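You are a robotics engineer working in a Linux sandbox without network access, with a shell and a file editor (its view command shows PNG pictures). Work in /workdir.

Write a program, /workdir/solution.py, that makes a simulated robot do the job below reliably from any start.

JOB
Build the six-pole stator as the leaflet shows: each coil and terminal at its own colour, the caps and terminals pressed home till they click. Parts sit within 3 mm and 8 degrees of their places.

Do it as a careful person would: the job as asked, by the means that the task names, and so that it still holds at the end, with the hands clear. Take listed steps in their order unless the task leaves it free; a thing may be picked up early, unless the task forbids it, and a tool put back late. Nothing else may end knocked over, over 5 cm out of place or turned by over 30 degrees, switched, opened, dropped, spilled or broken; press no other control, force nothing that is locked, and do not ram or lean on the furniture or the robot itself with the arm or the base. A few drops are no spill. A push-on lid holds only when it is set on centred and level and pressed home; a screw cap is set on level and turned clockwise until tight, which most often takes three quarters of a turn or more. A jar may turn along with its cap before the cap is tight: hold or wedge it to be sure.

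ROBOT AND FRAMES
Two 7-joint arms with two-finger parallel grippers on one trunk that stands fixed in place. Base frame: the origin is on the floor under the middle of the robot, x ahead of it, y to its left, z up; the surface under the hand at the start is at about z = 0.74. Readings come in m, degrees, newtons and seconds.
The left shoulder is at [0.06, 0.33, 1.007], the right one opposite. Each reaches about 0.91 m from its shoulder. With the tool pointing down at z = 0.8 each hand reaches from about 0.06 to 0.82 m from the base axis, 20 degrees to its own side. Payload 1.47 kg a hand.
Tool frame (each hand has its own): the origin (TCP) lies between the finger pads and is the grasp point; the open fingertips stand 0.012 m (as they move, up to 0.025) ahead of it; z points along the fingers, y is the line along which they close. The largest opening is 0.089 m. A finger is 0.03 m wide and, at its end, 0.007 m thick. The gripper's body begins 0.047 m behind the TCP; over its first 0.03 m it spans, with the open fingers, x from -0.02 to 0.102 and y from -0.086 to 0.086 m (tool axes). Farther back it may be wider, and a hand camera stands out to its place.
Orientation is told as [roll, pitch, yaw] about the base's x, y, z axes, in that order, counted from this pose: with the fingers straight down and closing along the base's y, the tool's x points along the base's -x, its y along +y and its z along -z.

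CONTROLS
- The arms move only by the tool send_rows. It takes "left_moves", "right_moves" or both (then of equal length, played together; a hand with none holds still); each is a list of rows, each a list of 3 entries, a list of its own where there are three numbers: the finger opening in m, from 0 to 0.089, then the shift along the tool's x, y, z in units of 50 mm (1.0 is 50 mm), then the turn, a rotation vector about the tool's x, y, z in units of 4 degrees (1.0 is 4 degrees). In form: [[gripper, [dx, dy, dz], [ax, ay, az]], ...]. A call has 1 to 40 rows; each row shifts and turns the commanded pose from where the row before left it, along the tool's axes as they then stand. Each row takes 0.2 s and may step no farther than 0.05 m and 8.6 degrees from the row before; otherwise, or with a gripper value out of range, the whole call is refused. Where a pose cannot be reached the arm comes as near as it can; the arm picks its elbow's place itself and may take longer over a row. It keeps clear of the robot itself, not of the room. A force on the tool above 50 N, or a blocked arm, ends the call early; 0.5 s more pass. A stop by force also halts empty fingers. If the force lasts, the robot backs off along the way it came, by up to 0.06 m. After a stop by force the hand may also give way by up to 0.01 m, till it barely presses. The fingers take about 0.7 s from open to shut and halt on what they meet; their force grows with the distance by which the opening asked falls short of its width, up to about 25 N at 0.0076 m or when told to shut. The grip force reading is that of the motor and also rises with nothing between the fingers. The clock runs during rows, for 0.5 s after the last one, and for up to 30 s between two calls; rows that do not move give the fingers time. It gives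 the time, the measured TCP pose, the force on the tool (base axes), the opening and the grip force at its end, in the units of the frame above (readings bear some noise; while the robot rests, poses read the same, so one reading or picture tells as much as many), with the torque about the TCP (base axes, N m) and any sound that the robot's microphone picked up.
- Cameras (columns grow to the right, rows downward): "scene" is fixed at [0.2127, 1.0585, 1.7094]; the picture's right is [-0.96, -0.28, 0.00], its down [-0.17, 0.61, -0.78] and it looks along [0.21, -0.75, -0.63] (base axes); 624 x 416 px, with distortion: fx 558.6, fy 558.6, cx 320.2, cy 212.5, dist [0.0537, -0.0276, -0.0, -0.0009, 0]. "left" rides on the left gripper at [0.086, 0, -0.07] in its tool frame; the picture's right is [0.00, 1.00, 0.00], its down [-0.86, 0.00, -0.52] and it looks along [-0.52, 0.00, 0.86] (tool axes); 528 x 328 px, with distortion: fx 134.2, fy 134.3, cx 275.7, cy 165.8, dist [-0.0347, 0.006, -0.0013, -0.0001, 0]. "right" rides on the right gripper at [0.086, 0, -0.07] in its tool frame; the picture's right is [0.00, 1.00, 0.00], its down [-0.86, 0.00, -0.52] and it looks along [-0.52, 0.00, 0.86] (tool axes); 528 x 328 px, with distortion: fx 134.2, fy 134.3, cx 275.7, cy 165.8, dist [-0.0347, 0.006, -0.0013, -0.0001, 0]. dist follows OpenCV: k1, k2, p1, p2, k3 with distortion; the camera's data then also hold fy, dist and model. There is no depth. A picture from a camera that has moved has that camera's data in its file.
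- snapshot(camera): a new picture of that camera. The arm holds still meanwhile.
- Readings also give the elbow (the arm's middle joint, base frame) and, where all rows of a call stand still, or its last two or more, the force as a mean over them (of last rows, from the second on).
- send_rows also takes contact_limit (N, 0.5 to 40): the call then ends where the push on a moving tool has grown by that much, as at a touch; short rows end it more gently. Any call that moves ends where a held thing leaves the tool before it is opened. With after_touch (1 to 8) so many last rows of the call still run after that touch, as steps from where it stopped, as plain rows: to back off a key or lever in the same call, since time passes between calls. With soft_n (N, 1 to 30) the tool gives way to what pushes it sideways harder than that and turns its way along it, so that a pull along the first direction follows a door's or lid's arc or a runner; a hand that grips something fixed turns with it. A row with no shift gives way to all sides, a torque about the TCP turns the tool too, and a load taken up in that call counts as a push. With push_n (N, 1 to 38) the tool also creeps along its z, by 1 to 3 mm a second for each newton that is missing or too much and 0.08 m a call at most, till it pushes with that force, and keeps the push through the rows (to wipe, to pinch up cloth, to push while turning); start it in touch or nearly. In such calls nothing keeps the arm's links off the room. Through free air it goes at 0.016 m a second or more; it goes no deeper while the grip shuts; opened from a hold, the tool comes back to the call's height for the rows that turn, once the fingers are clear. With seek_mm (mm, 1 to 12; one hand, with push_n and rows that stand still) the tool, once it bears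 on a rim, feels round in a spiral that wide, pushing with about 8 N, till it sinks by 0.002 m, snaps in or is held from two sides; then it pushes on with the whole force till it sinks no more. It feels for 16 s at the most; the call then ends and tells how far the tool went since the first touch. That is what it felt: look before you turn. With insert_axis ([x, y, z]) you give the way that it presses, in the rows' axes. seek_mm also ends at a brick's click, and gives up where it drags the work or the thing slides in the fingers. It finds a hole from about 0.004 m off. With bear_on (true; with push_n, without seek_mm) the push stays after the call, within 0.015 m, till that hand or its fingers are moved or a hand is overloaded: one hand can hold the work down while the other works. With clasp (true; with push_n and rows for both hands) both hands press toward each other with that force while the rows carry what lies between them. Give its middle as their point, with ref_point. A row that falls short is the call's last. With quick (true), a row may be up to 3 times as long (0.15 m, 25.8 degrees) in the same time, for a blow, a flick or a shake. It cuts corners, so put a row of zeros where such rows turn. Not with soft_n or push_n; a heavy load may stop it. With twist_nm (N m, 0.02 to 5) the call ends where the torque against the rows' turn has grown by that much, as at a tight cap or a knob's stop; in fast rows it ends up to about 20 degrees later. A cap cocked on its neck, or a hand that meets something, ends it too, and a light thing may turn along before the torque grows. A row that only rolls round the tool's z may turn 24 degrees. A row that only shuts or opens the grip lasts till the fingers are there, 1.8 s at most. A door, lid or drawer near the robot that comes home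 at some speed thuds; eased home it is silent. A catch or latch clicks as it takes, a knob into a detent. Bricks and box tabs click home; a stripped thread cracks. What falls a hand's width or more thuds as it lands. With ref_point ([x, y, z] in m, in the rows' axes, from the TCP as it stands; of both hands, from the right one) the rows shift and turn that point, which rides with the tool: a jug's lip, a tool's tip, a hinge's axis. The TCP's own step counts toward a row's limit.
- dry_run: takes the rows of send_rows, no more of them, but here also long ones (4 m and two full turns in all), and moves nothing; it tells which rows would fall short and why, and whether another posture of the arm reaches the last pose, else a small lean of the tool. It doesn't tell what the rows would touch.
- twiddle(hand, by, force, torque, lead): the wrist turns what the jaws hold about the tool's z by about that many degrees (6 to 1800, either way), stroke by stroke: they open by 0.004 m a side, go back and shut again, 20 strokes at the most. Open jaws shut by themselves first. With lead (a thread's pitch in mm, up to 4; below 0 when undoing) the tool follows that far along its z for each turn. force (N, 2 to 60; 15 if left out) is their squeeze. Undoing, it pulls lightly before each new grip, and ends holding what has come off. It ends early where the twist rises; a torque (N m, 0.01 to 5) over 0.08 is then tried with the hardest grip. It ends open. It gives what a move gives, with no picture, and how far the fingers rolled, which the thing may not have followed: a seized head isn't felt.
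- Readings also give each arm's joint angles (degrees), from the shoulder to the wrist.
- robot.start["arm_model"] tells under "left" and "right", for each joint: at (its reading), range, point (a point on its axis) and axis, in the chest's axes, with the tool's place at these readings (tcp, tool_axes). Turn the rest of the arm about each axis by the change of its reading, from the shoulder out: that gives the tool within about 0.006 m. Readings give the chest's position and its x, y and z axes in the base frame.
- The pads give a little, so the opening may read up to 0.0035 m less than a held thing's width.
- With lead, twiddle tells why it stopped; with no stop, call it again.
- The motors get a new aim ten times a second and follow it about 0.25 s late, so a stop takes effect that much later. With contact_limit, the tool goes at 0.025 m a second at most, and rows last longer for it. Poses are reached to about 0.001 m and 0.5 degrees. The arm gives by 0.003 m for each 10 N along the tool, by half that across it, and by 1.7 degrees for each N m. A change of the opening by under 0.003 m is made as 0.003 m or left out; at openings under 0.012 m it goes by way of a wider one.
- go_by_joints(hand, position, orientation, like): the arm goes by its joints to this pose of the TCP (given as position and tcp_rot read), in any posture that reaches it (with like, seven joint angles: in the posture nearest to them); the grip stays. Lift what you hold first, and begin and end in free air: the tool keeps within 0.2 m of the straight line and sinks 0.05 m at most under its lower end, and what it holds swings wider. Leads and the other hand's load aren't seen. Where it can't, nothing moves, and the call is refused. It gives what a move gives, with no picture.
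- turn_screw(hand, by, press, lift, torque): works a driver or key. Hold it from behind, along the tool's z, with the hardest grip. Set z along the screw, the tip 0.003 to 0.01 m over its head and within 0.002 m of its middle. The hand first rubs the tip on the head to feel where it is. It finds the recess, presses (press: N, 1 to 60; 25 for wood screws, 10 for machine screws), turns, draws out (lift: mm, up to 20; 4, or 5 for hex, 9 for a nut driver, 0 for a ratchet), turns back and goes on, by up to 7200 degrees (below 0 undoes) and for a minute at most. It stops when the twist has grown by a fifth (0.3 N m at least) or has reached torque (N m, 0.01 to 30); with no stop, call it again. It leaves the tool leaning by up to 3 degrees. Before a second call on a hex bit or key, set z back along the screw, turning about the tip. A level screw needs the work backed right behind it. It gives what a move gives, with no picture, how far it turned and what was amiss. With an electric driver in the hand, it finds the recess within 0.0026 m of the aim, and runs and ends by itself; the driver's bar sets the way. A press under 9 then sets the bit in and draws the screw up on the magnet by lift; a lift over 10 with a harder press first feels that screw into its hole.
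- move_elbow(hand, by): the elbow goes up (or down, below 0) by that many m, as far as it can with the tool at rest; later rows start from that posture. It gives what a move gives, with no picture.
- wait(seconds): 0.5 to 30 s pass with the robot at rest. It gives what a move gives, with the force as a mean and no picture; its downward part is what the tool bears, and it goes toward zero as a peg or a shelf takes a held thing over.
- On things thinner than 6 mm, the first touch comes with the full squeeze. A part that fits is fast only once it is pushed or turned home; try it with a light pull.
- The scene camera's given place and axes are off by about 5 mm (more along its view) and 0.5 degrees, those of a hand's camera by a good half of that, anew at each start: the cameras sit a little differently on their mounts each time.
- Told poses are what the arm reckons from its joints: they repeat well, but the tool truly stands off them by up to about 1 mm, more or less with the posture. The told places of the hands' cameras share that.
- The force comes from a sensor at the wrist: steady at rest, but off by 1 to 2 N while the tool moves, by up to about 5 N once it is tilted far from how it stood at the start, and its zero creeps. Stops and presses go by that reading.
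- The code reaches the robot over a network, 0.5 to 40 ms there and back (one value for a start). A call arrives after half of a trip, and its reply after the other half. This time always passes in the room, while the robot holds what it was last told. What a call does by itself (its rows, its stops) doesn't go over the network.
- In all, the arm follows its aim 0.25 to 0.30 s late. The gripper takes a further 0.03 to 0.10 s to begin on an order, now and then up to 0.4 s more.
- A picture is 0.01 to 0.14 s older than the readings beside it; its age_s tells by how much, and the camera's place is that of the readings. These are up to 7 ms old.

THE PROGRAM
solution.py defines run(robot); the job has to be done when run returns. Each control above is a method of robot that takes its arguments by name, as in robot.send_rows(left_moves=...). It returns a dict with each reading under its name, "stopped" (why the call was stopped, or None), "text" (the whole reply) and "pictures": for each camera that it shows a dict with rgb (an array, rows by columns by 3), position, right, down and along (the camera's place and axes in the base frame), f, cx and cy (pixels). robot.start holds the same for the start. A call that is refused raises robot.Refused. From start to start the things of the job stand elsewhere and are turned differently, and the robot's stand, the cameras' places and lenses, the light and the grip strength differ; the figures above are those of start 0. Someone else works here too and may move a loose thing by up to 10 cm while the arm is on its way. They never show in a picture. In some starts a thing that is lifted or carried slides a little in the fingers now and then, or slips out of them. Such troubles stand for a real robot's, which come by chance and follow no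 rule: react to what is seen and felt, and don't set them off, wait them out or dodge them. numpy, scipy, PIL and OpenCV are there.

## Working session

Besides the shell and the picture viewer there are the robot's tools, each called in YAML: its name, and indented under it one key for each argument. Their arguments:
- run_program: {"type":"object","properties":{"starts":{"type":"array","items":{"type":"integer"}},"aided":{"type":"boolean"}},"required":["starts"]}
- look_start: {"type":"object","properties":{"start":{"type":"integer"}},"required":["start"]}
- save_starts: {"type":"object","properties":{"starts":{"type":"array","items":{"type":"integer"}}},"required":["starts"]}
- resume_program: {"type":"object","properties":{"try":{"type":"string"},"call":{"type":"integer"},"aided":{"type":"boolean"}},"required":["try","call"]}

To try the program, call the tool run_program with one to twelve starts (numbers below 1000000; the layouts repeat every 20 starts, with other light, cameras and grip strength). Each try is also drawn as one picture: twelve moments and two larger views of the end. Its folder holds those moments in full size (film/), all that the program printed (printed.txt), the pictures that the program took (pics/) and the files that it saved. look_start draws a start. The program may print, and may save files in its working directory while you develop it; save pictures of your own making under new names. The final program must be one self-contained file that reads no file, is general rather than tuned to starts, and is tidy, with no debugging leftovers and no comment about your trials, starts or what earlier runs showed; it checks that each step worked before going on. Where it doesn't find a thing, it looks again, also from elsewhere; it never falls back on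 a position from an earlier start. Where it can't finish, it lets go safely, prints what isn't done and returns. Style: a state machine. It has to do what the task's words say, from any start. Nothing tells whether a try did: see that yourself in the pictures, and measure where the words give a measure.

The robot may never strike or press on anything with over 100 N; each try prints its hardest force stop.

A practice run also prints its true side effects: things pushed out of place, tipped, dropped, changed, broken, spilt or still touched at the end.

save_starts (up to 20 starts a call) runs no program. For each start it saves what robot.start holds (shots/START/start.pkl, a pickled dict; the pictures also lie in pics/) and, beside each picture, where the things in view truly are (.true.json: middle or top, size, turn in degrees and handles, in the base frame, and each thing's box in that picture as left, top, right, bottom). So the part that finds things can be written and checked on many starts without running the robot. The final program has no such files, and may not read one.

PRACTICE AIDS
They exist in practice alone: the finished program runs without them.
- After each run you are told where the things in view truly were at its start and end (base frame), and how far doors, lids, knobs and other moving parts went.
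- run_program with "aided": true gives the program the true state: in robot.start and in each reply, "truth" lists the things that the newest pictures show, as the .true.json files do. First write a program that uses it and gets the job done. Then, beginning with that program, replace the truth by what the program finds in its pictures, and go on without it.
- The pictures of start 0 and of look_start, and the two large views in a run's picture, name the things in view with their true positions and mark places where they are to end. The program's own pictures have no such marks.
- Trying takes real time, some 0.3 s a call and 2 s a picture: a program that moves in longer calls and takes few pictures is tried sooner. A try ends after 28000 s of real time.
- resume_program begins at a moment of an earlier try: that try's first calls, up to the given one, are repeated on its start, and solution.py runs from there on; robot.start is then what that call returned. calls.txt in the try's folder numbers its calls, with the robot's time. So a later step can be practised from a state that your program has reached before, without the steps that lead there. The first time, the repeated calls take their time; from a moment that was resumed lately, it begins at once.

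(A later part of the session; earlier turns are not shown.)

```bash
cd /workdir; cat src/d_sight.py src/e_find.py
```

```text
# ------------------------------------------------------------------ seeing

class Thing:
    """Something on the mat: its kind, colour, form and pose."""

    def __init__(self, kind, colour, pose):
        self.kind, self.colour, self.pose = kind, colour, pose
        self.shape = shape_of(kind, colour)

    @property
    def centre(self):
        return apply(self.pose, self.shape.centre)

    def __str__(self):
        return f'{self.colour} {self.kind}'.strip()


@functools.lru_cache(maxsize=None)
def shape_of(kind, colour):
    maker = {'housing': housing_shape, 'coil': coil_shape, 'wedge': wedge_shape, 'ring': ring_shape, 'cap': cap_shape,
             'terminal': terminal_shape, 'block': block_shape, 'leaflet': leaflet_shape}[kind]
    return maker(colour) if colour else maker()


def nudge(change):
    """The pose for a small change: three shifts and a rotation vector."""
    return shift(*change[:3]) @ spin(change[3:])


def camera_pose(picture):
    pose = shift(*picture['position'])
    pose[:3, :3] = Rotation.from_matrix(np.c_[picture['right'], picture['down'], picture['along']]).as_matrix()
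    return pose


class Camera:
    """A hand's camera: its lens, its told mount, and the error of that mount once it is measured."""

    def __init__(self, picture, tool):
        self.focal = np.array([picture['f'], picture.get('fy', picture['f'])])
        self.middle = np.array([picture['cx'], picture['cy']])
        self.lens = np.array(picture.get('dist', np.zeros(5)), float)
        self.height, self.width = picture['rgb'].shape[:2]
        self.mount, self.error = inverse(tool) @ camera_pose(picture), np.zeros(6)
        target = (np.mgrid[:self.height, :self.width][::-1].reshape(2, -1).T - self.middle) / self.focal
        flat = target
        for _ in range(12):
            flat = flat + target - self.distort(flat)
        self.rays = unit(np.insert(flat, 2, 1, axis=1))
        self.field = np.abs(flat).max(0)
        self.mat = self.mat_colour(picture['rgb'])

    @staticmethod
    def mat_colour(rgb):
        """The logarithm of the mat's colour: it is the bluest large area in sight."""
        logs = np.log(cv2.blur(rgb, (5, 5))[::3, ::3].reshape(-1, 3) + 6.0)
        blueness = logs[:, 2] - logs[:, 0]
        return np.median(logs[blueness > np.percentile(blueness, 95) - 0.15], axis=0)

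    def suits(self, rgb):
        """For each colour, how well each pixel suits it, from 0 to 1."""
        red, green, blue = np.log(rgb.reshape(-1, 3).T + 6) - self.mat[:, None].astype(np.float32)
        redness, blueness, brightness, suits = red - green, blue - green, (red + green + blue) / 3, []
        for (x0, y0), (x1, y1), radius, darkest, brightest in COLOURS.values():
            x, y, dx, dy = redness - x0, blueness - y0, x1 - x0, y1 - y0
            share = np.clip((x * dx + y * dy) / (dx * dx + dy * dy), 0, 1)
            off = ((x - share * dx) ** 2 + (y - share * dy) ** 2) / radius ** 2
            off += (brightness - np.clip(brightness, darkest, brightest)) ** 2 / 0.15 ** 2
            suits.append(1 / (1 + off * off * off))
        return np.array(suits)

    def distort(self, flat):
        k1, k2, p1, p2, k3 = self.lens
        x, y = flat[..., 0], flat[..., 1]
        r2 = x * x + y * y
        gain = 1 + r2 * (k1 + r2 * (k2 + r2 * k3)) + 2 * p1 * y + 2 * p2 * x
        return np.stack([x * gain + p2 * r2, y * gain + p1 * r2], -1)

    def pixels(self, points):
        """Column and row of points given in the camera's frame."""
        flat = points[..., :2] / np.maximum(points[..., 2:], 1e-4)
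        return self.distort(np.clip(flat, -1.1 * self.field, 1.1 * self.field)) * self.focal + self.middle

    def cells(self, points):
        """The numbers of the pixels that show the points; the picture's rim stands for all outside it."""
        pixels = np.clip(self.pixels(points) + 0.5, 0, (self.width - 1, self.height - 1)).astype(int)
        return pixels[..., 1] * self.width + pixels[..., 0]


class View:
    """One picture, with how well each pixel suits each colour."""

    def __init__(self, camera, picture, opening):
        self.camera, self.told, self.slack = camera, camera_pose(picture), np.zeros(6)
        self.tool = self.told @ inverse(camera.mount)
        self.rgb = picture['rgb'].astype(np.float32)
        suits = camera.suits(self.rgb)
        self.rewards = (1.25 * suits - 0.25 - 0.75 * suits[0] * (1 - suits)).astype(np.float16)
        self.drawings, self.screens = {}, None
        cells, _, _ = self.draw(hand_shape(round(opening / MM)), self.tool)
        covered = np.pad(np.zeros((camera.height - 2, camera.width - 2), np.uint8), 1, constant_values=1)
        covered.flat[cells] = 1
        self.covered = cv2.dilate(covered, np.ones((5, 5), np.uint8)).ravel() > 0
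        self.hide_behind([])

    @property
    def pose(self):
        return self.told @ nudge(self.camera.error + self.slack)

    def draw(self, shape, pose):
        """The pixels that a form covers, with its depth and colour there."""
        seen = inverse(self.pose) @ pose
        cells = within_ball(self.camera.rays, apply(seen, shape.centre), shape.radius)
        depths, colours = shape.entry(inverse(seen)[:3, 3], self.camera.rays[cells] @ seen[:3, :3])
        hit = np.isfinite(depths)
        return cells[hit], depths[hit].astype(np.float32), colours[hit].astype(np.uint8)

    def hide_behind(self, things):
        """From now on, what lies behind these things or behind the hand doesn't count."""
        poses = [thing.pose for thing in things]
        if self.screens is not None and len(poses) == len(self.screens) and all(a is b for a, b in zip(poses, self.screens)):
            return
        self.screens, depth = poses, np.full(len(self.covered), 9, np.float32)
        self.known = np.zeros(len(depth), np.uint8)
        for thing in things:
            if thing not in self.drawings or self.drawings[thing][0] is not thing.pose:
                self.drawings[thing] = (thing.pose, *self.draw(thing.shape, thing.pose))
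            _, cells, depths, colours = self.drawings[thing]
            front = depths < depth[cells]
            depth[cells[front]], self.known[cells[front]] = depths[front], colours[front]
        self.depth = cv2.erode(depth.reshape(self.rgb.shape[:2]), np.ones((3, 3), np.uint8)).ravel() + 3 * MM
        self.depth[self.covered] = 0

    def rewards_of(self, shape, poses, every):
        """For each pose and each patch of the form's surface: its reward and its visible area, in pixels."""
        seen = inverse(self.pose) @ poses
        turns = seen[:, :3, :3].transpose(0, 2, 1)
        points, normals = shape.points[::every] @ turns + seen[:, None, :3, 3], shape.normals[::every] @ turns
        cells, distances = self.camera.cells(points), np.sqrt(np.einsum('...i,...i', points, points))
        facing = np.maximum(-np.einsum('...i,...i', points, normals), 0) * (distances < self.depth[cells])
        areas = facing / distances ** 3 * (shape.patch * every * self.camera.focal[0] ** 2)
        return areas * self.rewards[shape.paint[::every], cells], areas

    def edges(self, thing, reach):
        """Finds a thing's edges within `reach` pixels of where its pose puts them.

        Gives the edge points in the camera's frame, how far each lies from the edge found (pixels),
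        how that changes as the point moves, and a weight.
        """
        seen = inverse(self.pose) @ thing.pose
        shown = thing.shape.edges_seen_from(inverse(seen)[:3, 3])
        points = apply(seen, thing.shape.edge_points[shown])
        pixels = self.camera.pixels(points)
        ways = self.camera.pixels(points + MM * thing.shape.edge_ways[shown] @ seen[:3, :3].T) - pixels
        lengths = np.linalg.norm(ways, axis=1)
        good = (np.linalg.norm(points, axis=1) < self.depth[self.camera.cells(points)]) & (lengths > 0.2)
        points, pixels, ways, lengths = points[good], pixels[good], unit(ways[good]), lengths[good]
        if len(points) == 0:
            return points, lengths, points, lengths
        across, steps = ways[:, ::-1] * (-1, 1), np.arange(-reach - 0.75, reach + 0.76, 0.25)
        lines = [(pixels + side * ways)[:, None] + steps[:, None] * across[:, None] for side in (-0.5, 0.5)]
        profile = sum(cv2.remap(self.rgb, line.astype(np.float32), None, cv2.INTER_CUBIC) for line in lines) / 2
        slope, steps = np.linalg.norm(profile[:, 4:] - profile[:, :-4], axis=2), steps[3:-3]
        peaks = np.where((slope[:, 1:-1] >= slope[:, :-2]) & (slope[:, 1:-1] > slope[:, 2:]), slope[:, 1:-1], 0)
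        best, rows = (peaks * np.exp(-0.5 * (steps / (0.6 * reach)) ** 2)).argmax(1), np.arange(len(points))
        before, peak, after = (slope[rows, best + i] for i in range(3))
        found = steps[best] + 0.125 * (before - after) / np.minimum(before - 2 * peak + after, -1e-6)
        weights = np.clip((peaks[rows, best] - 8) / 25, 0, 1) * np.sqrt(np.minimum(lengths, 1))
        rates = np.stack([((self.camera.pixels(points + step) - pixels) * across).sum(1) for step in np.eye(3) * 1e-5], 1) / 1e-5
        return points, -np.where(weights > 0, found, 0), rates, weights


def freedom(shifts, turns):
    """How far a pose may be off along and about each axis, from mm and degrees."""
    return np.r_[np.array(shifts) * MM, np.radians(turns)]


def likeness(views, shape, poses, every=1):
    """The summed reward of each pose, and the area that it is summed over."""
    return sum(np.sum(view.rewards_of(shape, np.array(poses), every), axis=2) for view in views)


def climb(views, shape, pose, spread, every=1, frame=np.eye(4)):
    """The pose nearby whose colours suit the pictures best. `spread` holds along and about the frame's axes."""
    random, scale = np.random.default_rng(0), 1.0
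    while scale > 0.12:
        changes = random.normal(size=(10, 6)) * spread * scale
        changes = np.r_[np.zeros((1, 6)), changes, -changes]
        centre, moves = apply(pose, shape.centre), np.tile(np.eye(4), (len(changes), 1, 1))
        moves[:, :3, :3] = Rotation.from_rotvec(changes[:, 3:] @ frame[:3, :3].T).as_matrix()
        moves[:, :3, 3] = centre - moves[:, :3, :3] @ centre + changes[:, :3] @ frame[:3, :3].T
        rewards, areas = likeness(views, shape, moves @ pose, every)
        pose = moves[rewards.argmax()] @ pose
        scale *= 0.9 if rewards.max() - rewards[0] > 0.02 * areas[0] else 0.5
    return pose


def adjust(views, loose, others=(), reaches=(2.5, 2, 1.5, 1.2), mounts=False):
    """Moves things till their edges lie on those in the pictures.

    `loose` lists (thing, frame, freedom): each thing moves along and about its frame's axes, about as far as
    its freedom says. With `mounts`, the camera of the views is corrected too. Tells what share of each
    thing's edges was found.
    """
    size = 6 * (len(loose) + len(views) + 1)
    slack = freedom([0.4] * 3, [0.08] * 3) * (1 if len(views) > 1 else 1e-3)
    mount = freedom([3] * 3, [0.3] * 3) * (1 if mounts else 1e-4)
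    prior = np.concatenate([spread for _, _, spread in loose] + [slack] * len(views) + [mount]) ** -2.0
    starts, state, camera = [thing.pose for thing, _, _ in loose], np.zeros(size), views[0].camera
    error = camera.error
    for view in views:
        view.slack = np.zeros(6)
    for reach in reaches:
        blocks, misses, weights, owners = [], [], [], []
        for v, view in enumerate(views):
            for t, (thing, frame, _) in enumerate(loose):
                view.hide_behind([other for other in [*others, *(entry[0] for entry in loose)] if other is not thing])
                points, miss, rates, weight = view.edges(thing, reach)
                local = inverse(frame) @ view.pose
                local_rates = rates @ local[:3, :3].T
                block = np.zeros((len(points), size // 6, 6))
                block[:, t] = np.c_[local_rates, np.cross(apply(local, points), local_rates)]
                block[:, len(loose) + v] = block[:, -1] = -np.c_[rates, np.cross(points, rates)]
                blocks.append(block.reshape(-1, size))
                misses.append(miss), weights.append(weight), owners.append(np.full(len(miss), t))
        jacobian, miss, weight, owner = (np.concatenate(rows) for rows in (blocks, misses, weights, owners))
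        step = np.zeros(size)
        for _ in range(6):
            weighted = jacobian.T * (weight / (1 + ((miss + jacobian @ step) / (0.25 * reach)) ** 2) / 0.6 ** 2)
            step = -np.linalg.solve(weighted @ jacobian + np.diag(prior), weighted @ miss + prior * state)
        state += step
        changes = state.reshape(-1, 6)
        for (thing, frame, _), start, change in zip(loose, starts, changes):
            thing.pose = frame @ nudge(change) @ inverse(frame) @ start
        for view, change in zip(views, changes[len(loose):]):
            view.slack = change.copy()
        camera.error = error + changes[-1]
    found = (np.abs(miss + jacobian @ step) < 0.5) & (weight > 0.1)
    return [found[owner == t].sum() / max((owner == t).sum(), 10) for t in range(len(loose))]


def best_fit(views, thing, poses, frame, spread, others, reaches=(2.5, 2, 1.5, 1.2)):
    """Fits the thing's edges from each of the poses and keeps the best. Tells what share of them was found."""
    results = []
    for pose in poses:
        thing.pose = pose
        results.append((adjust(views, [(thing, frame, spread)], others, reaches)[0], thing.pose))
    share, thing.pose = max(results, key=lambda result: result[0])
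    return share


# ------------------------------------------------------------------ finding things

BENCH = ((0.16, -0.72), (0.98, 0.72))
ROUND = ('cap', 'terminal')
FIXTURES = ('housing', 'leaflet', 'block')
UPRIGHT, LYING, IN_BLOCK = np.eye(4), turn('y', 90), shift(z=5.6 * MM)


def rolls(*angles):
    return [turn('z', angle) for angle in angles]


# For each kind: a point on it (mm) with the colour that shows there (its own, if none is given), the ways it
# usually rests, the other ways it may lie after a fall, and the turns after which it looks much the same.
Looks = namedtuple('Looks', 'key colour usual fallen mixups')
LOOKS = {
    'housing': Looks((0, 75, 51), 'yellow', [UPRIGHT], [], rolls(180)),
    'leaflet': Looks((20, 0, 38), 'white', [UPRIGHT], [], []),
    'ring': Looks((-52.9, 0, 13), 'green', [UPRIGHT], [], []),
    'block': Looks((0, 20, 17), 'wood', [UPRIGHT], [], []),
    'coil': Looks((0, 0, 62), '', [UPRIGHT], [LYING @ roll for roll in rolls(0, 42, 90, 180, 270, 318)], rolls(90, 180, 270)),
    'wedge': Looks((0, 0, 35), 'cream', [UPRIGHT], [LYING @ roll for roll in rolls(0, 120, 240)], rolls(60, 120, 180, 240, 300)),
    'terminal': Looks((0, 0, 22), '', [LYING, IN_BLOCK], [], [shift(z=44 * MM) @ turn('x', 180)]),
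    'cap': Looks((0, 0, 8), 'white', [UPRIGHT], [LYING, turn('y', 180)], [shift(z=15 * MM) @ turn('x', 180)]),
}
ANY_ATTITUDE = [spin(vector) for vector in Rotation.random(900, random_state=0).as_rotvec()]


def is_upright(pose):
    return pose[2, 2] > 0.96


def is_square(pose):
    """Whether it stands or lies exactly level, as on the bare mat."""
    return min(abs(pose[2, 2]), np.linalg.norm(pose[2, :2])) < 0.002


def resting(shape, attitude):
    return shift(z=TABLE + max(0, -apply(attitude, shape.corners)[:, 2].min())) @ attitude


def votes_for(views, colour, heights, area):
    """A grid of points at some heights, and how well the pictures agree on a colour at each."""
    grid = np.stack(np.meshgrid(*(np.arange(low, high, 4 * MM) for low, high in zip(*area)), heights), -1)
    total, weight = np.zeros(grid.shape[:3]), np.full(grid.shape[:3], 3.0)
    for view in views:
        points = apply(inverse(view.pose), grid)
        cells, distances = view.camera.cells(points), np.linalg.norm(points, axis=-1)
        share = (distances < view.depth[cells]) / distances ** 2
        behind = view.known[cells]
        total += share * (view.rewards[list(COLOURS).index(colour), cells] - (behind > 0) * np.maximum(view.rewards[behind, cells], 0))
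        weight += share
    return grid, ndimage.gaussian_filter(total / weight, (0.8, 0.8, 0.4))


def find_mat(views):
    """The lowest and highest x and y of the mat."""
    for view in views:
        view.hide_behind([])
    grid, votes = votes_for(views, 'mat', [TABLE], BENCH)
    return np.percentile(grid[ndimage.binary_opening(votes > 0.15, np.ones((7, 7, 1)))][:, :2], (0, 100), axis=0)


def spots_of(views, colour, heights, area, known):
    """Where a colour shows at some heights, outside the known things; the clearest places first."""
    grid, votes = votes_for(views, colour, heights, area)
    peaks = (votes == ndimage.maximum_filter(votes, (7, 7, 3))) & (votes > 0.05)
    spots = grid[peaks][np.argsort(-votes[peaks])]
    for thing in known:
        spots = spots[thing.shape.gap(apply(inverse(thing.pose), spots)) > (0.02 if thing.kind == 'leaflet' else 0)]
    return spots


def quality(views, thing):
    """How well the pictures bear the thing out: up to 1, and about -1 where they show the bare mat there.

    Each of its colours counts, small patches too. Also tells over how many pixels it shows.
    """
    shape = thing.shape
    rewards, areas = np.sum([view.rewards_of(shape, thing.pose[None], 1) for view in views], axis=0)[:, 0]
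    rewards, areas = np.bincount(shape.paint, rewards), np.bincount(shape.paint, areas)
    return np.sqrt(areas) @ (rewards / (areas + 8)) / (np.sqrt(areas).sum() + 1e-9), areas.sum()


def merit_of(views, thing):
    """Its quality, less where the pictures suit it just as well all around, as on a bare table of its colour."""
    step = 0.6 * thing.shape.radius + 0.015
    rewards, areas = likeness(views, thing.shape, [shift(*way) @ thing.pose for way in disc(step, count=8)], 5)
    around = max(0, np.percentile(rewards / (areas + 15), 65) + 0.15)
    return quality(views, thing)[0] - (0 if thing.kind in ('housing', 'leaflet') else around)


def settle(views, thing, poses, spread):
    """Tries the thing in the poses, and moves it to the best place near the two best of them."""
    shape = thing.shape
    every = max(1, len(shape.points) // 300)
    rewards, areas = likeness(views, shape, poses, every)
    order = np.argsort(-rewards)
    thing.pose = poses[order[0]]
    if (rewards / (areas + 15)).max() > -0.35:
        other = next((i for i in order if apart(poses[i], thing.pose)[1] > 50), None)
        poses = [climb(views, shape, poses[i], spread, every=every) for i in (order[0], other) if i is not None]
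        thing.pose = poses[likeness(views, shape, poses)[0].argmax()]


def overlap(one, other):
    if np.linalg.norm(one.centre - other.centre) > one.shape.radius + other.shape.radius:
        return False
    for a, b in ((one, other), (other, one)):
        inner = (a.shape.points - 3.5 * MM * a.shape.normals)[::5]
        if (b.shape.gap(apply(inverse(b.pose) @ a.pose, inner)) < -2.1 * MM).mean() > 0.06:
            return True
    return False


def has_room(guess, things):
    """Whether it can be there among the things. Only a standing terminal reaches into one, the block."""
    holders = ['block'] if guess.kind == 'terminal' and is_upright(guess.pose) and is_square(guess.pose) else []
    above_mat = apply(guess.pose, guess.shape.corners)[:, 2].min() > TABLE - 6 * MM
    return above_mat and [thing.kind for thing in things if overlap(guess, thing)] == holders


def candidates(views, kind, colour, count, known, area, fallen):
    """Yields sets of poses in which such a thing may be, each with how far it may be off them.

    A part that has fallen may also lie anyhow on the other things.
    """
    looks, shape = LOOKS[kind], shape_of(kind, colour)
    key, slack = np.array(looks.key) * MM, max(4, 80 * shape.radius)
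    for attitude in looks.usual + (looks.fallen if fallen else []):
        rest = resting(shape, attitude)
        place = apply(rest, key)
        angles = [0] if kind in ROUND and abs(rest[2, 2]) > 0.5 else range(-75, 76, 15) if kind == 'leaflet' else range(0, 360, 15)
        for spot in spots_of(views, looks.colour or colour, [place[2]], area, known)[:6 + 3 * count]:
            yield [shift(*spot) @ roll @ shift(*-place) @ rest for roll in rolls(*angles)], freedom([slack, slack, 0], [0, 0, 12])
    if fallen and kind not in FIXTURES:
        for spot in spots_of(views, looks.colour or colour, TABLE + np.arange(6, 125, 8) * MM, area, known)[:5 + count]:
            yield [shift(*spot) @ attitude @ shift(*-key) for attitude in ANY_ATTITUDE], freedom([4] * 3, [9] * 3)


def find(views, wanted, known, area, fallen=False):
    """Looks for the wanted things, given as (kind, colour), among the known ones. Gives those found."""
    wanted, found = list(wanted), []
    for kind in LOOKS:
        guesses = []
        for colour in sorted({colour for name, colour in wanted if name == kind}):
            for view in views:
                view.hide_behind([*known, *found])
            for poses, spread in candidates(views, kind, colour, wanted.count((kind, colour)), [*known, *found], area, fallen):
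                guess = Thing(kind, colour, None)
                settle(views, guess, poses, spread)
                guesses.append((merit_of(views, guess) - (0 if is_square(guess.pose) else 0.1), guess))
        for merit, guess in sorted(guesses, key=lambda entry: -entry[0]):
            log('    guess', fmt(guess), merit)
            if merit > 0.15 and (kind, guess.colour) in wanted and has_room(guess, [*known, *found]):
                wanted.remove((kind, guess.colour))
                found.append(guess)
                log('    found', fmt(guess), merit)
    return found


def fit_ring(views, ring, frame, spread, others):
    """Its tracks all look alike, so the fit starts from several places and turns. Tells the share of edges found."""
    places, turns = [shift(), *(shift(*way) for way in disc(2.7 * MM, count=6))], rolls(0, -2, 2, -4.5, 4.5)
    for changes in (places, turns, places):
        share = best_fit(views, ring, [ring.pose @ change for change in changes], frame, spread, others)
    return share


def refine(views, thing, others, spread):
    """Fits a resting thing's edges to the pictures, either way round. Tells what share of them was found."""
    if thing.kind == 'leaflet':
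        return 1.0
    start, frame, results = thing.pose, shift(*thing.centre), []
    mixups = [] if thing.kind in ROUND and is_upright(start) else LOOKS[thing.kind].mixups
    for change in [np.eye(4), *mixups]:
        for view in views:
            view.hide_behind(others)
        thing.pose = climb(views, thing.shape, start @ change, np.minimum(spread, freedom([4, 4, 2], [5, 5, 12])),
                           every=max(1, len(thing.shape.points) // 600))
        if thing.kind == 'ring':
            share = fit_ring(views, thing, frame, spread, others)
        else:
            share = adjust(views, [(thing, frame, spread)], others)[0]
        results.append((share + (0.3 if thing.kind == 'coil' else 1) * quality(views, thing)[0], share, thing.pose))
    log('    refined', [(round(float(r[0]), 2), round(float(r[1]), 2)) for r in results])
    _, share, thing.pose = max(results, key=lambda result: result[0])
    return share
```

```bash
cd /workdir; cat src/f_plan.py
```

```text
# ------------------------------------------------------------------ planning

Step = namedtuple('Step', 'kind colour angle')
ORDER = ([[Step('coil', colour, angle) for angle in MARKS if MARKS[angle] == colour] for colour in ('yellow', 'green', 'red')]
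         + [[Step('wedge', '', angle) for angle in range(0, 360, 60)], [Step('ring', '', 0)], [Step('cap', '', angle) for angle in STUDS]]
         + [[Step('terminal', colour, angle)] for angle, colour in SOCKETS.items()])

# In mm. A part's seat lies at `radius` and `height` on its `base`, and the hand needs `room` there. From `hover`
# above the seat the part is lowered to `mouth`, `wide` further outward, where the way in is widest. It then
# moves to `snug` outward and goes on down to `lowest`. It has gone in once it is less than `inside` above its seat.
Seat = namedtuple('Seat', 'base radius height room hover mouth wide snug lowest inside')
SEATS = {
    'coil': Seat('housing', 47.2, 6, -1, 53, 40, -2.3, 0.3, -2, 24),
    'wedge': Seat('housing', 53.1, 6, -2.5, 75, 51, 1.8, -0.6, 13, 33),
    'ring': Seat('housing', 0, 75, 0, 24, 19, 0, 0, -2, 7),
    'cap': Seat('housing', 76, 84, 0, 15, 10, 0, 0, -2, 3.3),
    'terminal': Seat('ring', 52.9, 2, 2.5, 20, 15, 0, 0, -2, 7.5),
}

STEEPEST = 66

# The tool's pose in the part's frame, the width between the pads, and how unwelcome the grasp is.
Grasp = namedtuple('Grasp', 'tool width cost')
# One transfer: to the seat of `step`, or without a step to a place on the mat.
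Move = namedtuple('Move', 'arm part grasp opening goal step cost')


def seat_pose(step, base):
    seat = SEATS[step.kind]
    return base.pose @ turn('z', step.angle) @ shift(seat.radius * MM, 0, seat.height * MM)


def lean_of(tool):
    return np.degrees(np.arccos(np.clip(-tool[2, 2], -1, 1)))


def pinches(point, azimuth, width, bite, leans=(), cost=0):
    """Grasps around a point (mm) that close across the part: from its top, and leaning by the given angles.

    The fingertips reach `bite` past the point. Leaning fingers may also take it with a corner of their pads.
    """
    holds = [(0, 0, bite)] + [(lean * s, aside, 4.2 if aside else bite) for lean in leans for s in (1, -1) for aside in (0, 10.8, -10.8)]
    frame = shift(*np.array(point) * MM) @ turn('z', azimuth)
    return [Grasp(frame @ turn('y', lean) @ DOWN @ shift(aside * MM, 0, reach * MM - tip_ahead(width * MM)),
                  width * MM, cost + abs(lean) / 20 + 0.3 * bool(aside)) for lean, aside, reach in holds]


def end_pinches(length, azimuth):
    """Grasps that close along a lying round part, on its two ends. They come from the side at the azimuth."""
    frame = shift(z=length / 2 * MM) @ turn('z', azimuth) @ turn('y', 90) @ DOWN
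    return [Grasp(frame @ turn('z', side) @ shift(aside * MM, 0, 4.6 * MM - tip_ahead(length * MM)), length * MM, 5 + abs(aside) / 20)
            for side in (90, -90) for aside in (0, 6, -6, 10.5, -10.5)]


def grasps_for(part):
    """The ways to take a part as it lies. Azimuth 180 puts the hand's camera on the part's +x side."""
    kind, upright = part.kind, is_upright(part.pose)
    level, leans = heading(part.pose[2, :2]), (0, 15, 30, 45, 60, 90, 105, 120, 135, 150, 180)
    azimuths = range(0, 360, 30) if abs(part.pose[2, 2]) > 0.96 else (level, level + 180)
    if kind == 'ring':
        angles = (56, -56, 30, -30, 82, -82) if upright else (56, -56, 30, -30, 82, -82, 135, -135)
        return [grasp for angle in angles for side in (90, -90) for grasp in pinches(
            (*turned((50.7, 0), angle), 5), angle + side, 21, 4, (15,) if upright else leans[:4], abs(abs(angle) - 56) / 50)]
    if kind == 'cap':
        return [grasp for azimuth in azimuths for grasp in pinches((0, 0, 9), azimuth, 15, 5.5, leans)] + end_pinches(15, level)
    if kind == 'terminal':
        across = [grasp for azimuth in azimuths for grasp in pinches((0, 0, 25), azimuth, 14, 9 if upright else 5, leans)]
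        return across + end_pinches(37, level)
    if upright:
        faces = {'coil': ((180, 20, 0), (0, 20, 0.6), (90, 16, 1.5), (270, 16, 1.5)),
                 'wedge': ((180, 8, 0), (0, 8, 0.3), (90, 14, 1.5), (270, 14, 1.5))}[kind]
        point, bite = ((0, 0, 62), 6) if kind == 'coil' else ((1, 0, 61), 4)
        return [grasp for azimuth, width, cost in faces for grasp in pinches(point, azimuth, width, bite, (15, 30, 45), cost)]
    grasps, points = end_pinches(68, level), part.shape.points / MM
    for height, cost in {'coil': ((30, 1), (42, 1.5), (16, 2), (63, 4)), 'wedge': ((63, 1), (42, 3), (12, 3))}[kind]:
        for azimuth in (level, level + 180, 0, 90, 180, 270):
            across = turned(points[np.abs(points[:, 2] - height) < 6, :2], -azimuth)[:, 1]
            middle = turned((0, (across.min() + across.max()) / 2), azimuth)
            skew = abs(np.sin(np.radians(2 * azimuth)))
            grasps += pinches((*middle, height), azimuth, np.ptp(across), 5, leans, cost + skew)
    return grasps


def points_of(things):
    return np.concatenate([apply(thing.pose, thing.shape.points[::2]) for thing in things])


def clearance(tool, opening, points):
    """How far the hand stays from the points."""
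    local = apply(inverse(tool), points)
    local = local[(local[:, 2] < 0.035) & (np.abs(local[:, 0]) < 0.12) & (np.abs(local[:, 1]) < 0.1)]
    return hand_shape(round(opening / MM)).gap(local).min() if len(local) else 1.0


def backed(tool, by):
    return tool @ shift(z=-by)


class Planner:
    """Chooses arm, grasp and goal for a part, clear of the other things. `setbacks`: (arm, pose, cost) of what went wrong."""

    def __init__(self, arms, things, mat, working, setbacks):
        self.arms, self.things, self.mat, self.working, self.setbacks = arms, things, mat, working, setbacks
        self.leaflets = [thing for thing in things if thing.kind == 'leaflet']

    def one(self, kind):
        return next(thing for thing in self.things if thing.kind == kind)

    def off_leaflet(self, tool, corners, margin=0.012):
        return all(leaflet.shape.gap(apply(inverse(leaflet.pose) @ tool, corners)).min() > margin for leaflet in self.leaflets)

    def room(self, tool, opening, points):
        """The hand's clearance; below zero where it meets the table or the leaflet."""
        corners = hand_shape(round(opening / MM)).corners
        if apply(tool, corners)[:, 2].min() < TABLE + MM or not self.off_leaflet(tool, corners):
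            return -1.0
        return clearance(tool, opening, points)

    def strain(self, arm, tool):
        """How awkward it is for the arm to work at this pose and to rise from it; infinite if it can't."""
        chain, wrist = arm.chain, wrist_of(tool)
        if any(np.linalg.norm((wrist - other.chain.shoulder)[:2]) < (0.18 if other is arm else 0.3) for other in self.arms):
            return np.inf
        joints, away = chain.solve(tool), backed(tool, 0.04)
        above = raised(away, max(0.06, TABLE + 0.16 - away[2, 3]))
        higher = [None] if joints is None else [chain.follow(joints, pose) for pose in (away, above)]
        if any(posture is None or not chain.allows(posture) for posture in higher):
            return np.inf
        stretch = max(0, 55 - np.degrees(min(posture[3] for posture in higher))) / 15
        crossing = 12 * max(0, -chain.outward * min(wrist[1], tool[1, 3], key=lambda y: chain.outward * y) - 0.1)
        failures = sum(cost for failed, pose, cost in self.setbacks if failed is arm and all(np.less(apart(pose, tool), (0.02, 20))))
        return abs(np.degrees(joints[2])) / 30 + stretch + crossing + failures

    def takings(self, part, grasp, points):
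        """For each arm that can take the part so: the opening to come down with, and the cost."""
        tool = part.pose @ grasp.tool
        if clearance(grasp.tool, grasp.width + 2 * MM, part.shape.points) < 0:
            return []
        for play, cost in ((14 * MM, 0), (7 * MM, 0.7)):
            room = min(self.room(pose, grasp.width + play, points) for pose in (tool, backed(tool, 0.02), backed(tool, 0.04)))
            if room > 1.5 * MM:
                cost += max(0, 6 - room / MM) / 3
                costs = {arm: cost + self.strain(arm, tool) + 0.7 * (arm is not self.working) for arm in self.arms}
                return [(arm, grasp.width + play, cost) for arm, cost in costs.items() if cost < np.inf]
        return []

    def moves(self, part, goals, limit=20):
        """Yields the best move of the part to each goal, cheapest first. Goals are (pose, step, cost)."""
        points = points_of([thing for thing in self.things if thing is not part])
        grasps, options = grasps_for(part), []
        for g, grasp in enumerate(grasps):
            lean = lean_of(part.pose @ grasp.tool)
            for n, (goal, step, cost) in enumerate(goals if lean < STEEPEST else []):
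                ends = np.array([lean, lean_of(goal @ grasp.tool)])
                if ends[1] < STEEPEST and not (step and grasp.cost > 0.7 and part.kind in ('coil', 'wedge')):
                    options.append((cost + grasp.cost + ends @ ends / 40 ** 2, g, n))
        takings, ready, given = {}, [], set()
        for cost, g, n in sorted(option for option in options if option[0] < limit) + [(limit, None, None)]:
            while ready and ready[0][0] < cost + 0.05:
                *_, goal, move = heapq.heappop(ready)
                if goal not in given:
                    given.add(goal)
                    yield move
            if g is None or n in given:
                continue
            if g not in takings:
                takings[g] = self.takings(part, grasps[g], points)
            (goal, step, _), grasp = goals[n], grasps[g]
            tool = raised(goal, max(2, SEATS[part.kind].lowest) * MM if step else 0) @ grasp.tool
            room = self.room(tool, grasp.width + (4 if step else 10) * MM, points) / MM if takings[g] else -np.inf
            if room > (SEATS[part.kind].room if step else 4):
                cost += max(0, 6 - room) / 2 if part.kind in ROUND else 0
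                for arm, opening, taking in takings[g]:
                    total = cost + taking + self.strain(arm, tool)
                    heapq.heappush(ready, (total, g, arm.side, n, Move(arm, part, grasp, opening, goal, step, total)))

    def seats_for(self, steps):
        azimuths = range(0, 360, 15 if steps[0].kind == 'terminal' else 30) if steps[0].kind in ROUND else (0,)
        return [(seat_pose(step, self.one(SEATS[step.kind].base)) @ turn('z', azimuth), step, 0) for step in steps for azimuth in azimuths]

    def free_spots(self, part):
        """Places on the mat with much room around them, not far from the part and the housing."""
        points = points_of([thing for thing in self.things if thing is not part])[::3, :2]
        lows, highs = np.maximum(self.mat[0] + 0.07, (0.3, -0.5)), np.minimum(self.mat[1] - 0.07, (0.7, 0.5))
        grid = np.stack(np.meshgrid(*(np.arange(low, high, 0.02) for low, high in zip(lows, highs))), -1).reshape(-1, 2)
        room = spatial.cKDTree(points).query(grid)[0] - part.shape.radius
        far = sum(np.linalg.norm(grid - thing.centre[:2], axis=1) for thing in (part, self.one('housing')))
        far += 4 * np.maximum(0, np.min([np.linalg.norm(grid - arm.chain.shoulder[:2], axis=1) for arm in self.arms], axis=0) - 0.52)
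        spots = []
        for i in np.argsort(0.08 * far - np.minimum(room, 0.06)):
            if room[i] > 0.008 and all(np.linalg.norm(grid[i] - spot) > 0.09 for spot in spots) and self.on_open_mat(grid[i]):
                spots.append(grid[i])
        return spots[:6]

    def on_open_mat(self, spot):
        return self.off_leaflet(np.eye(4), np.array([[*spot, TABLE + MM]]), 0.05)

    def rests(self, part, ready):
        """Goals on free spots of the mat: in the attitudes from which the part can be seated, or in all."""
        looks, goals, spots = LOOKS[part.kind], [], self.free_spots(part)
        fallen = looks.fallen if not ready else [LYING] if part.kind == 'cap' else []
        for attitude, cost in [(looks.usual[0], 0)] + [(attitude, 4) for attitude in fallen]:
            rest = resting(part.shape, attitude)
            rest = shift(*-apply(rest, part.shape.centre)[:2]) @ rest
            if part.kind in ROUND and abs(rest[2, 2]) < 0.5 and abs(part.pose[2, 2]) < 0.96:
                rest = rest @ turn('z', 180 - heading(part.pose[2, :2]))
            goals += [(shift(*spot) @ roll @ rest, None, cost + 0.4 * rank)
                      for rank, spot in enumerate(spots) for roll in rolls(*range(0, 360, 30))]
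        return goals

    def way(self, part, seats, stops):
        """The first move on the part's way to a seat with so many stops on the mat, at the whole way's cost; or None."""
        if not stops:
            return next(self.moves(part, seats, 12), None) if is_square(part.pose) else None
        ways = []
        for move in itertools.islice(self.moves(part, self.rests(part, stops == 1)), 40 if stops == 1 else 12):
            then = Planner(self.arms, [thing for thing in self.things if thing is not part], self.mat, move.arm, self.setbacks)
            onward = then.way(Thing(part.kind, part.colour, move.goal), seats, stops - 1)
            ways += [move._replace(cost=move.cost + onward.cost)] if onward else []
            if len(ways) >= (10 if stops == 1 else 1):
                break
        return min(ways, key=lambda move: move.cost, default=None)

    def clearing(self, parts):
        """A move that takes one of the parts out of the way, or None."""
        return next((move for part in parts for move in self.moves(part, self.rests(part, False))), None)

    def plan(self, loose, steps):
        """The next move toward one of the steps, or None. What lies on the housing comes off it first."""
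        def distance(one, other):
            return np.linalg.norm((one.centre - other.centre)[:2])
        housing, seats = self.one('housing'), self.seats_for(steps)
        parts = [part for part in loose if (part.kind, part.colour) == (steps[0].kind, steps[0].colour)]
        parts.sort(key=lambda part: distance(part, housing))
        move = self.clearing([part for part in loose if distance(part, housing) < 0.085])
        for stops in range(3):
            ways = [] if move else [way for part in parts if (way := self.way(part, seats, stops))]
            move = move or min(ways, key=lambda way: round(2 * way.cost), default=None)
        neighbours = [other for part in parts for other in sorted(loose, key=lambda other: distance(other, part))[1:4]
                      if distance(other, part) < 0.12]
        return move or self.clearing(neighbours)

    def pressing(self, point):
        """The arm and the pose that put the shut fingertips on a point from above."""
        points, options = points_of(self.things), []
        for lean, azimuth in itertools.product((0, 12), range(0, 360, 30)):
            tool = shift(*point) @ turn('z', azimuth) @ turn('x', lean) @ DOWN @ shift(z=-tip_ahead(0))
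            room = self.room(tool, 0, points[np.linalg.norm(points[:, :2] - point[:2], axis=1) > 9 * MM])
            options += [(lean / 4 + self.strain(arm, tool) + max(0, 3 - room / MM) / 2 + 3 * (arm is not self.working)
                         + apart(arm.aim, tool)[1] / 300, arm, tool) for arm in self.arms]
        return min(options, key=lambda option: option[0])[1:]

    def within_reach(self, arm, tool):
        """The pose, drawn toward easy reach and away from the leaflet as far as need be."""
        corners = hand_shape(round(OPEN / MM)).corners
        home = arm.chain.shoulder[:2] * (1, 0.5) + (0.34, 0)
        for share in np.linspace(0, 1, 21):
            pose = shift(*(home - tool[:2, 3]) * share) @ tool
            if self.off_leaflet(pose, corners, 0.025) and arm.chain.solve(pose) is not None:
                return pose
        return pose

    def route(self, arm, goal, load=None):
        """Poses that lead the hand over all things to the goal. `load`: the corners of what it holds."""
        corners = hand_shape(round(arm.opening / MM)).corners
        corners = corners if load is None else np.r_[corners, load]
        joints = arm.chain.solve(goal)
        shares = np.linspace(0, 1, 13)
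        turns = [between(arm.aim, goal, share) if joints is None or share in (0, 1)
                 else arm.chain.forward(arm.joints + (joints - arm.joints) * share)[0] for share in shares]
        tops = [np.zeros((0, 3))] + [apply(thing.pose, thing.shape.corners) for thing in self.things if thing.kind != 'leaflet']
        tops = np.concatenate(tops)
        for pull in (0, 0.05, 0.1, 0.16, 0.24, 0.32):
            ends = [wrist_of(pose) - (min(pull, max(0, pose[0, 3] - 0.35)), 0, 0) for pose in (arm.aim, goal)]
            path = [arm.aim] + [shift(*ends[0] + (ends[1] - ends[0]) * share - wrist_of(pose)) @ pose
                                for share, pose in zip(shares, turns)] + [goal]
            height = max(self.safe_height(pose, corners, tops) for pose in path[1:-1])
            first, last = max(height, arm.aim[2, 3]), max(height, goal[2, 3])
            path = [at_height(pose, first + (last - first) * share) for pose, share in zip(path, [0, *shares, 1])]
            if all(self.off_leaflet(pose, corners, 0.01) for pose in path[1:-1]):
                break
        return path + [goal]

    @staticmethod
    def safe_height(tool, corners, tops):
        """The lowest height of the TCP at which the hand passes over everything near it."""
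        near = tops[np.linalg.norm(tops[:, :2] - tool[:2, 3], axis=1) < 0.17, 2]
        return near.max(initial=TABLE + 0.02) + 0.016 + tool[2, 3] - apply(tool, corners)[:, 2].min()
```

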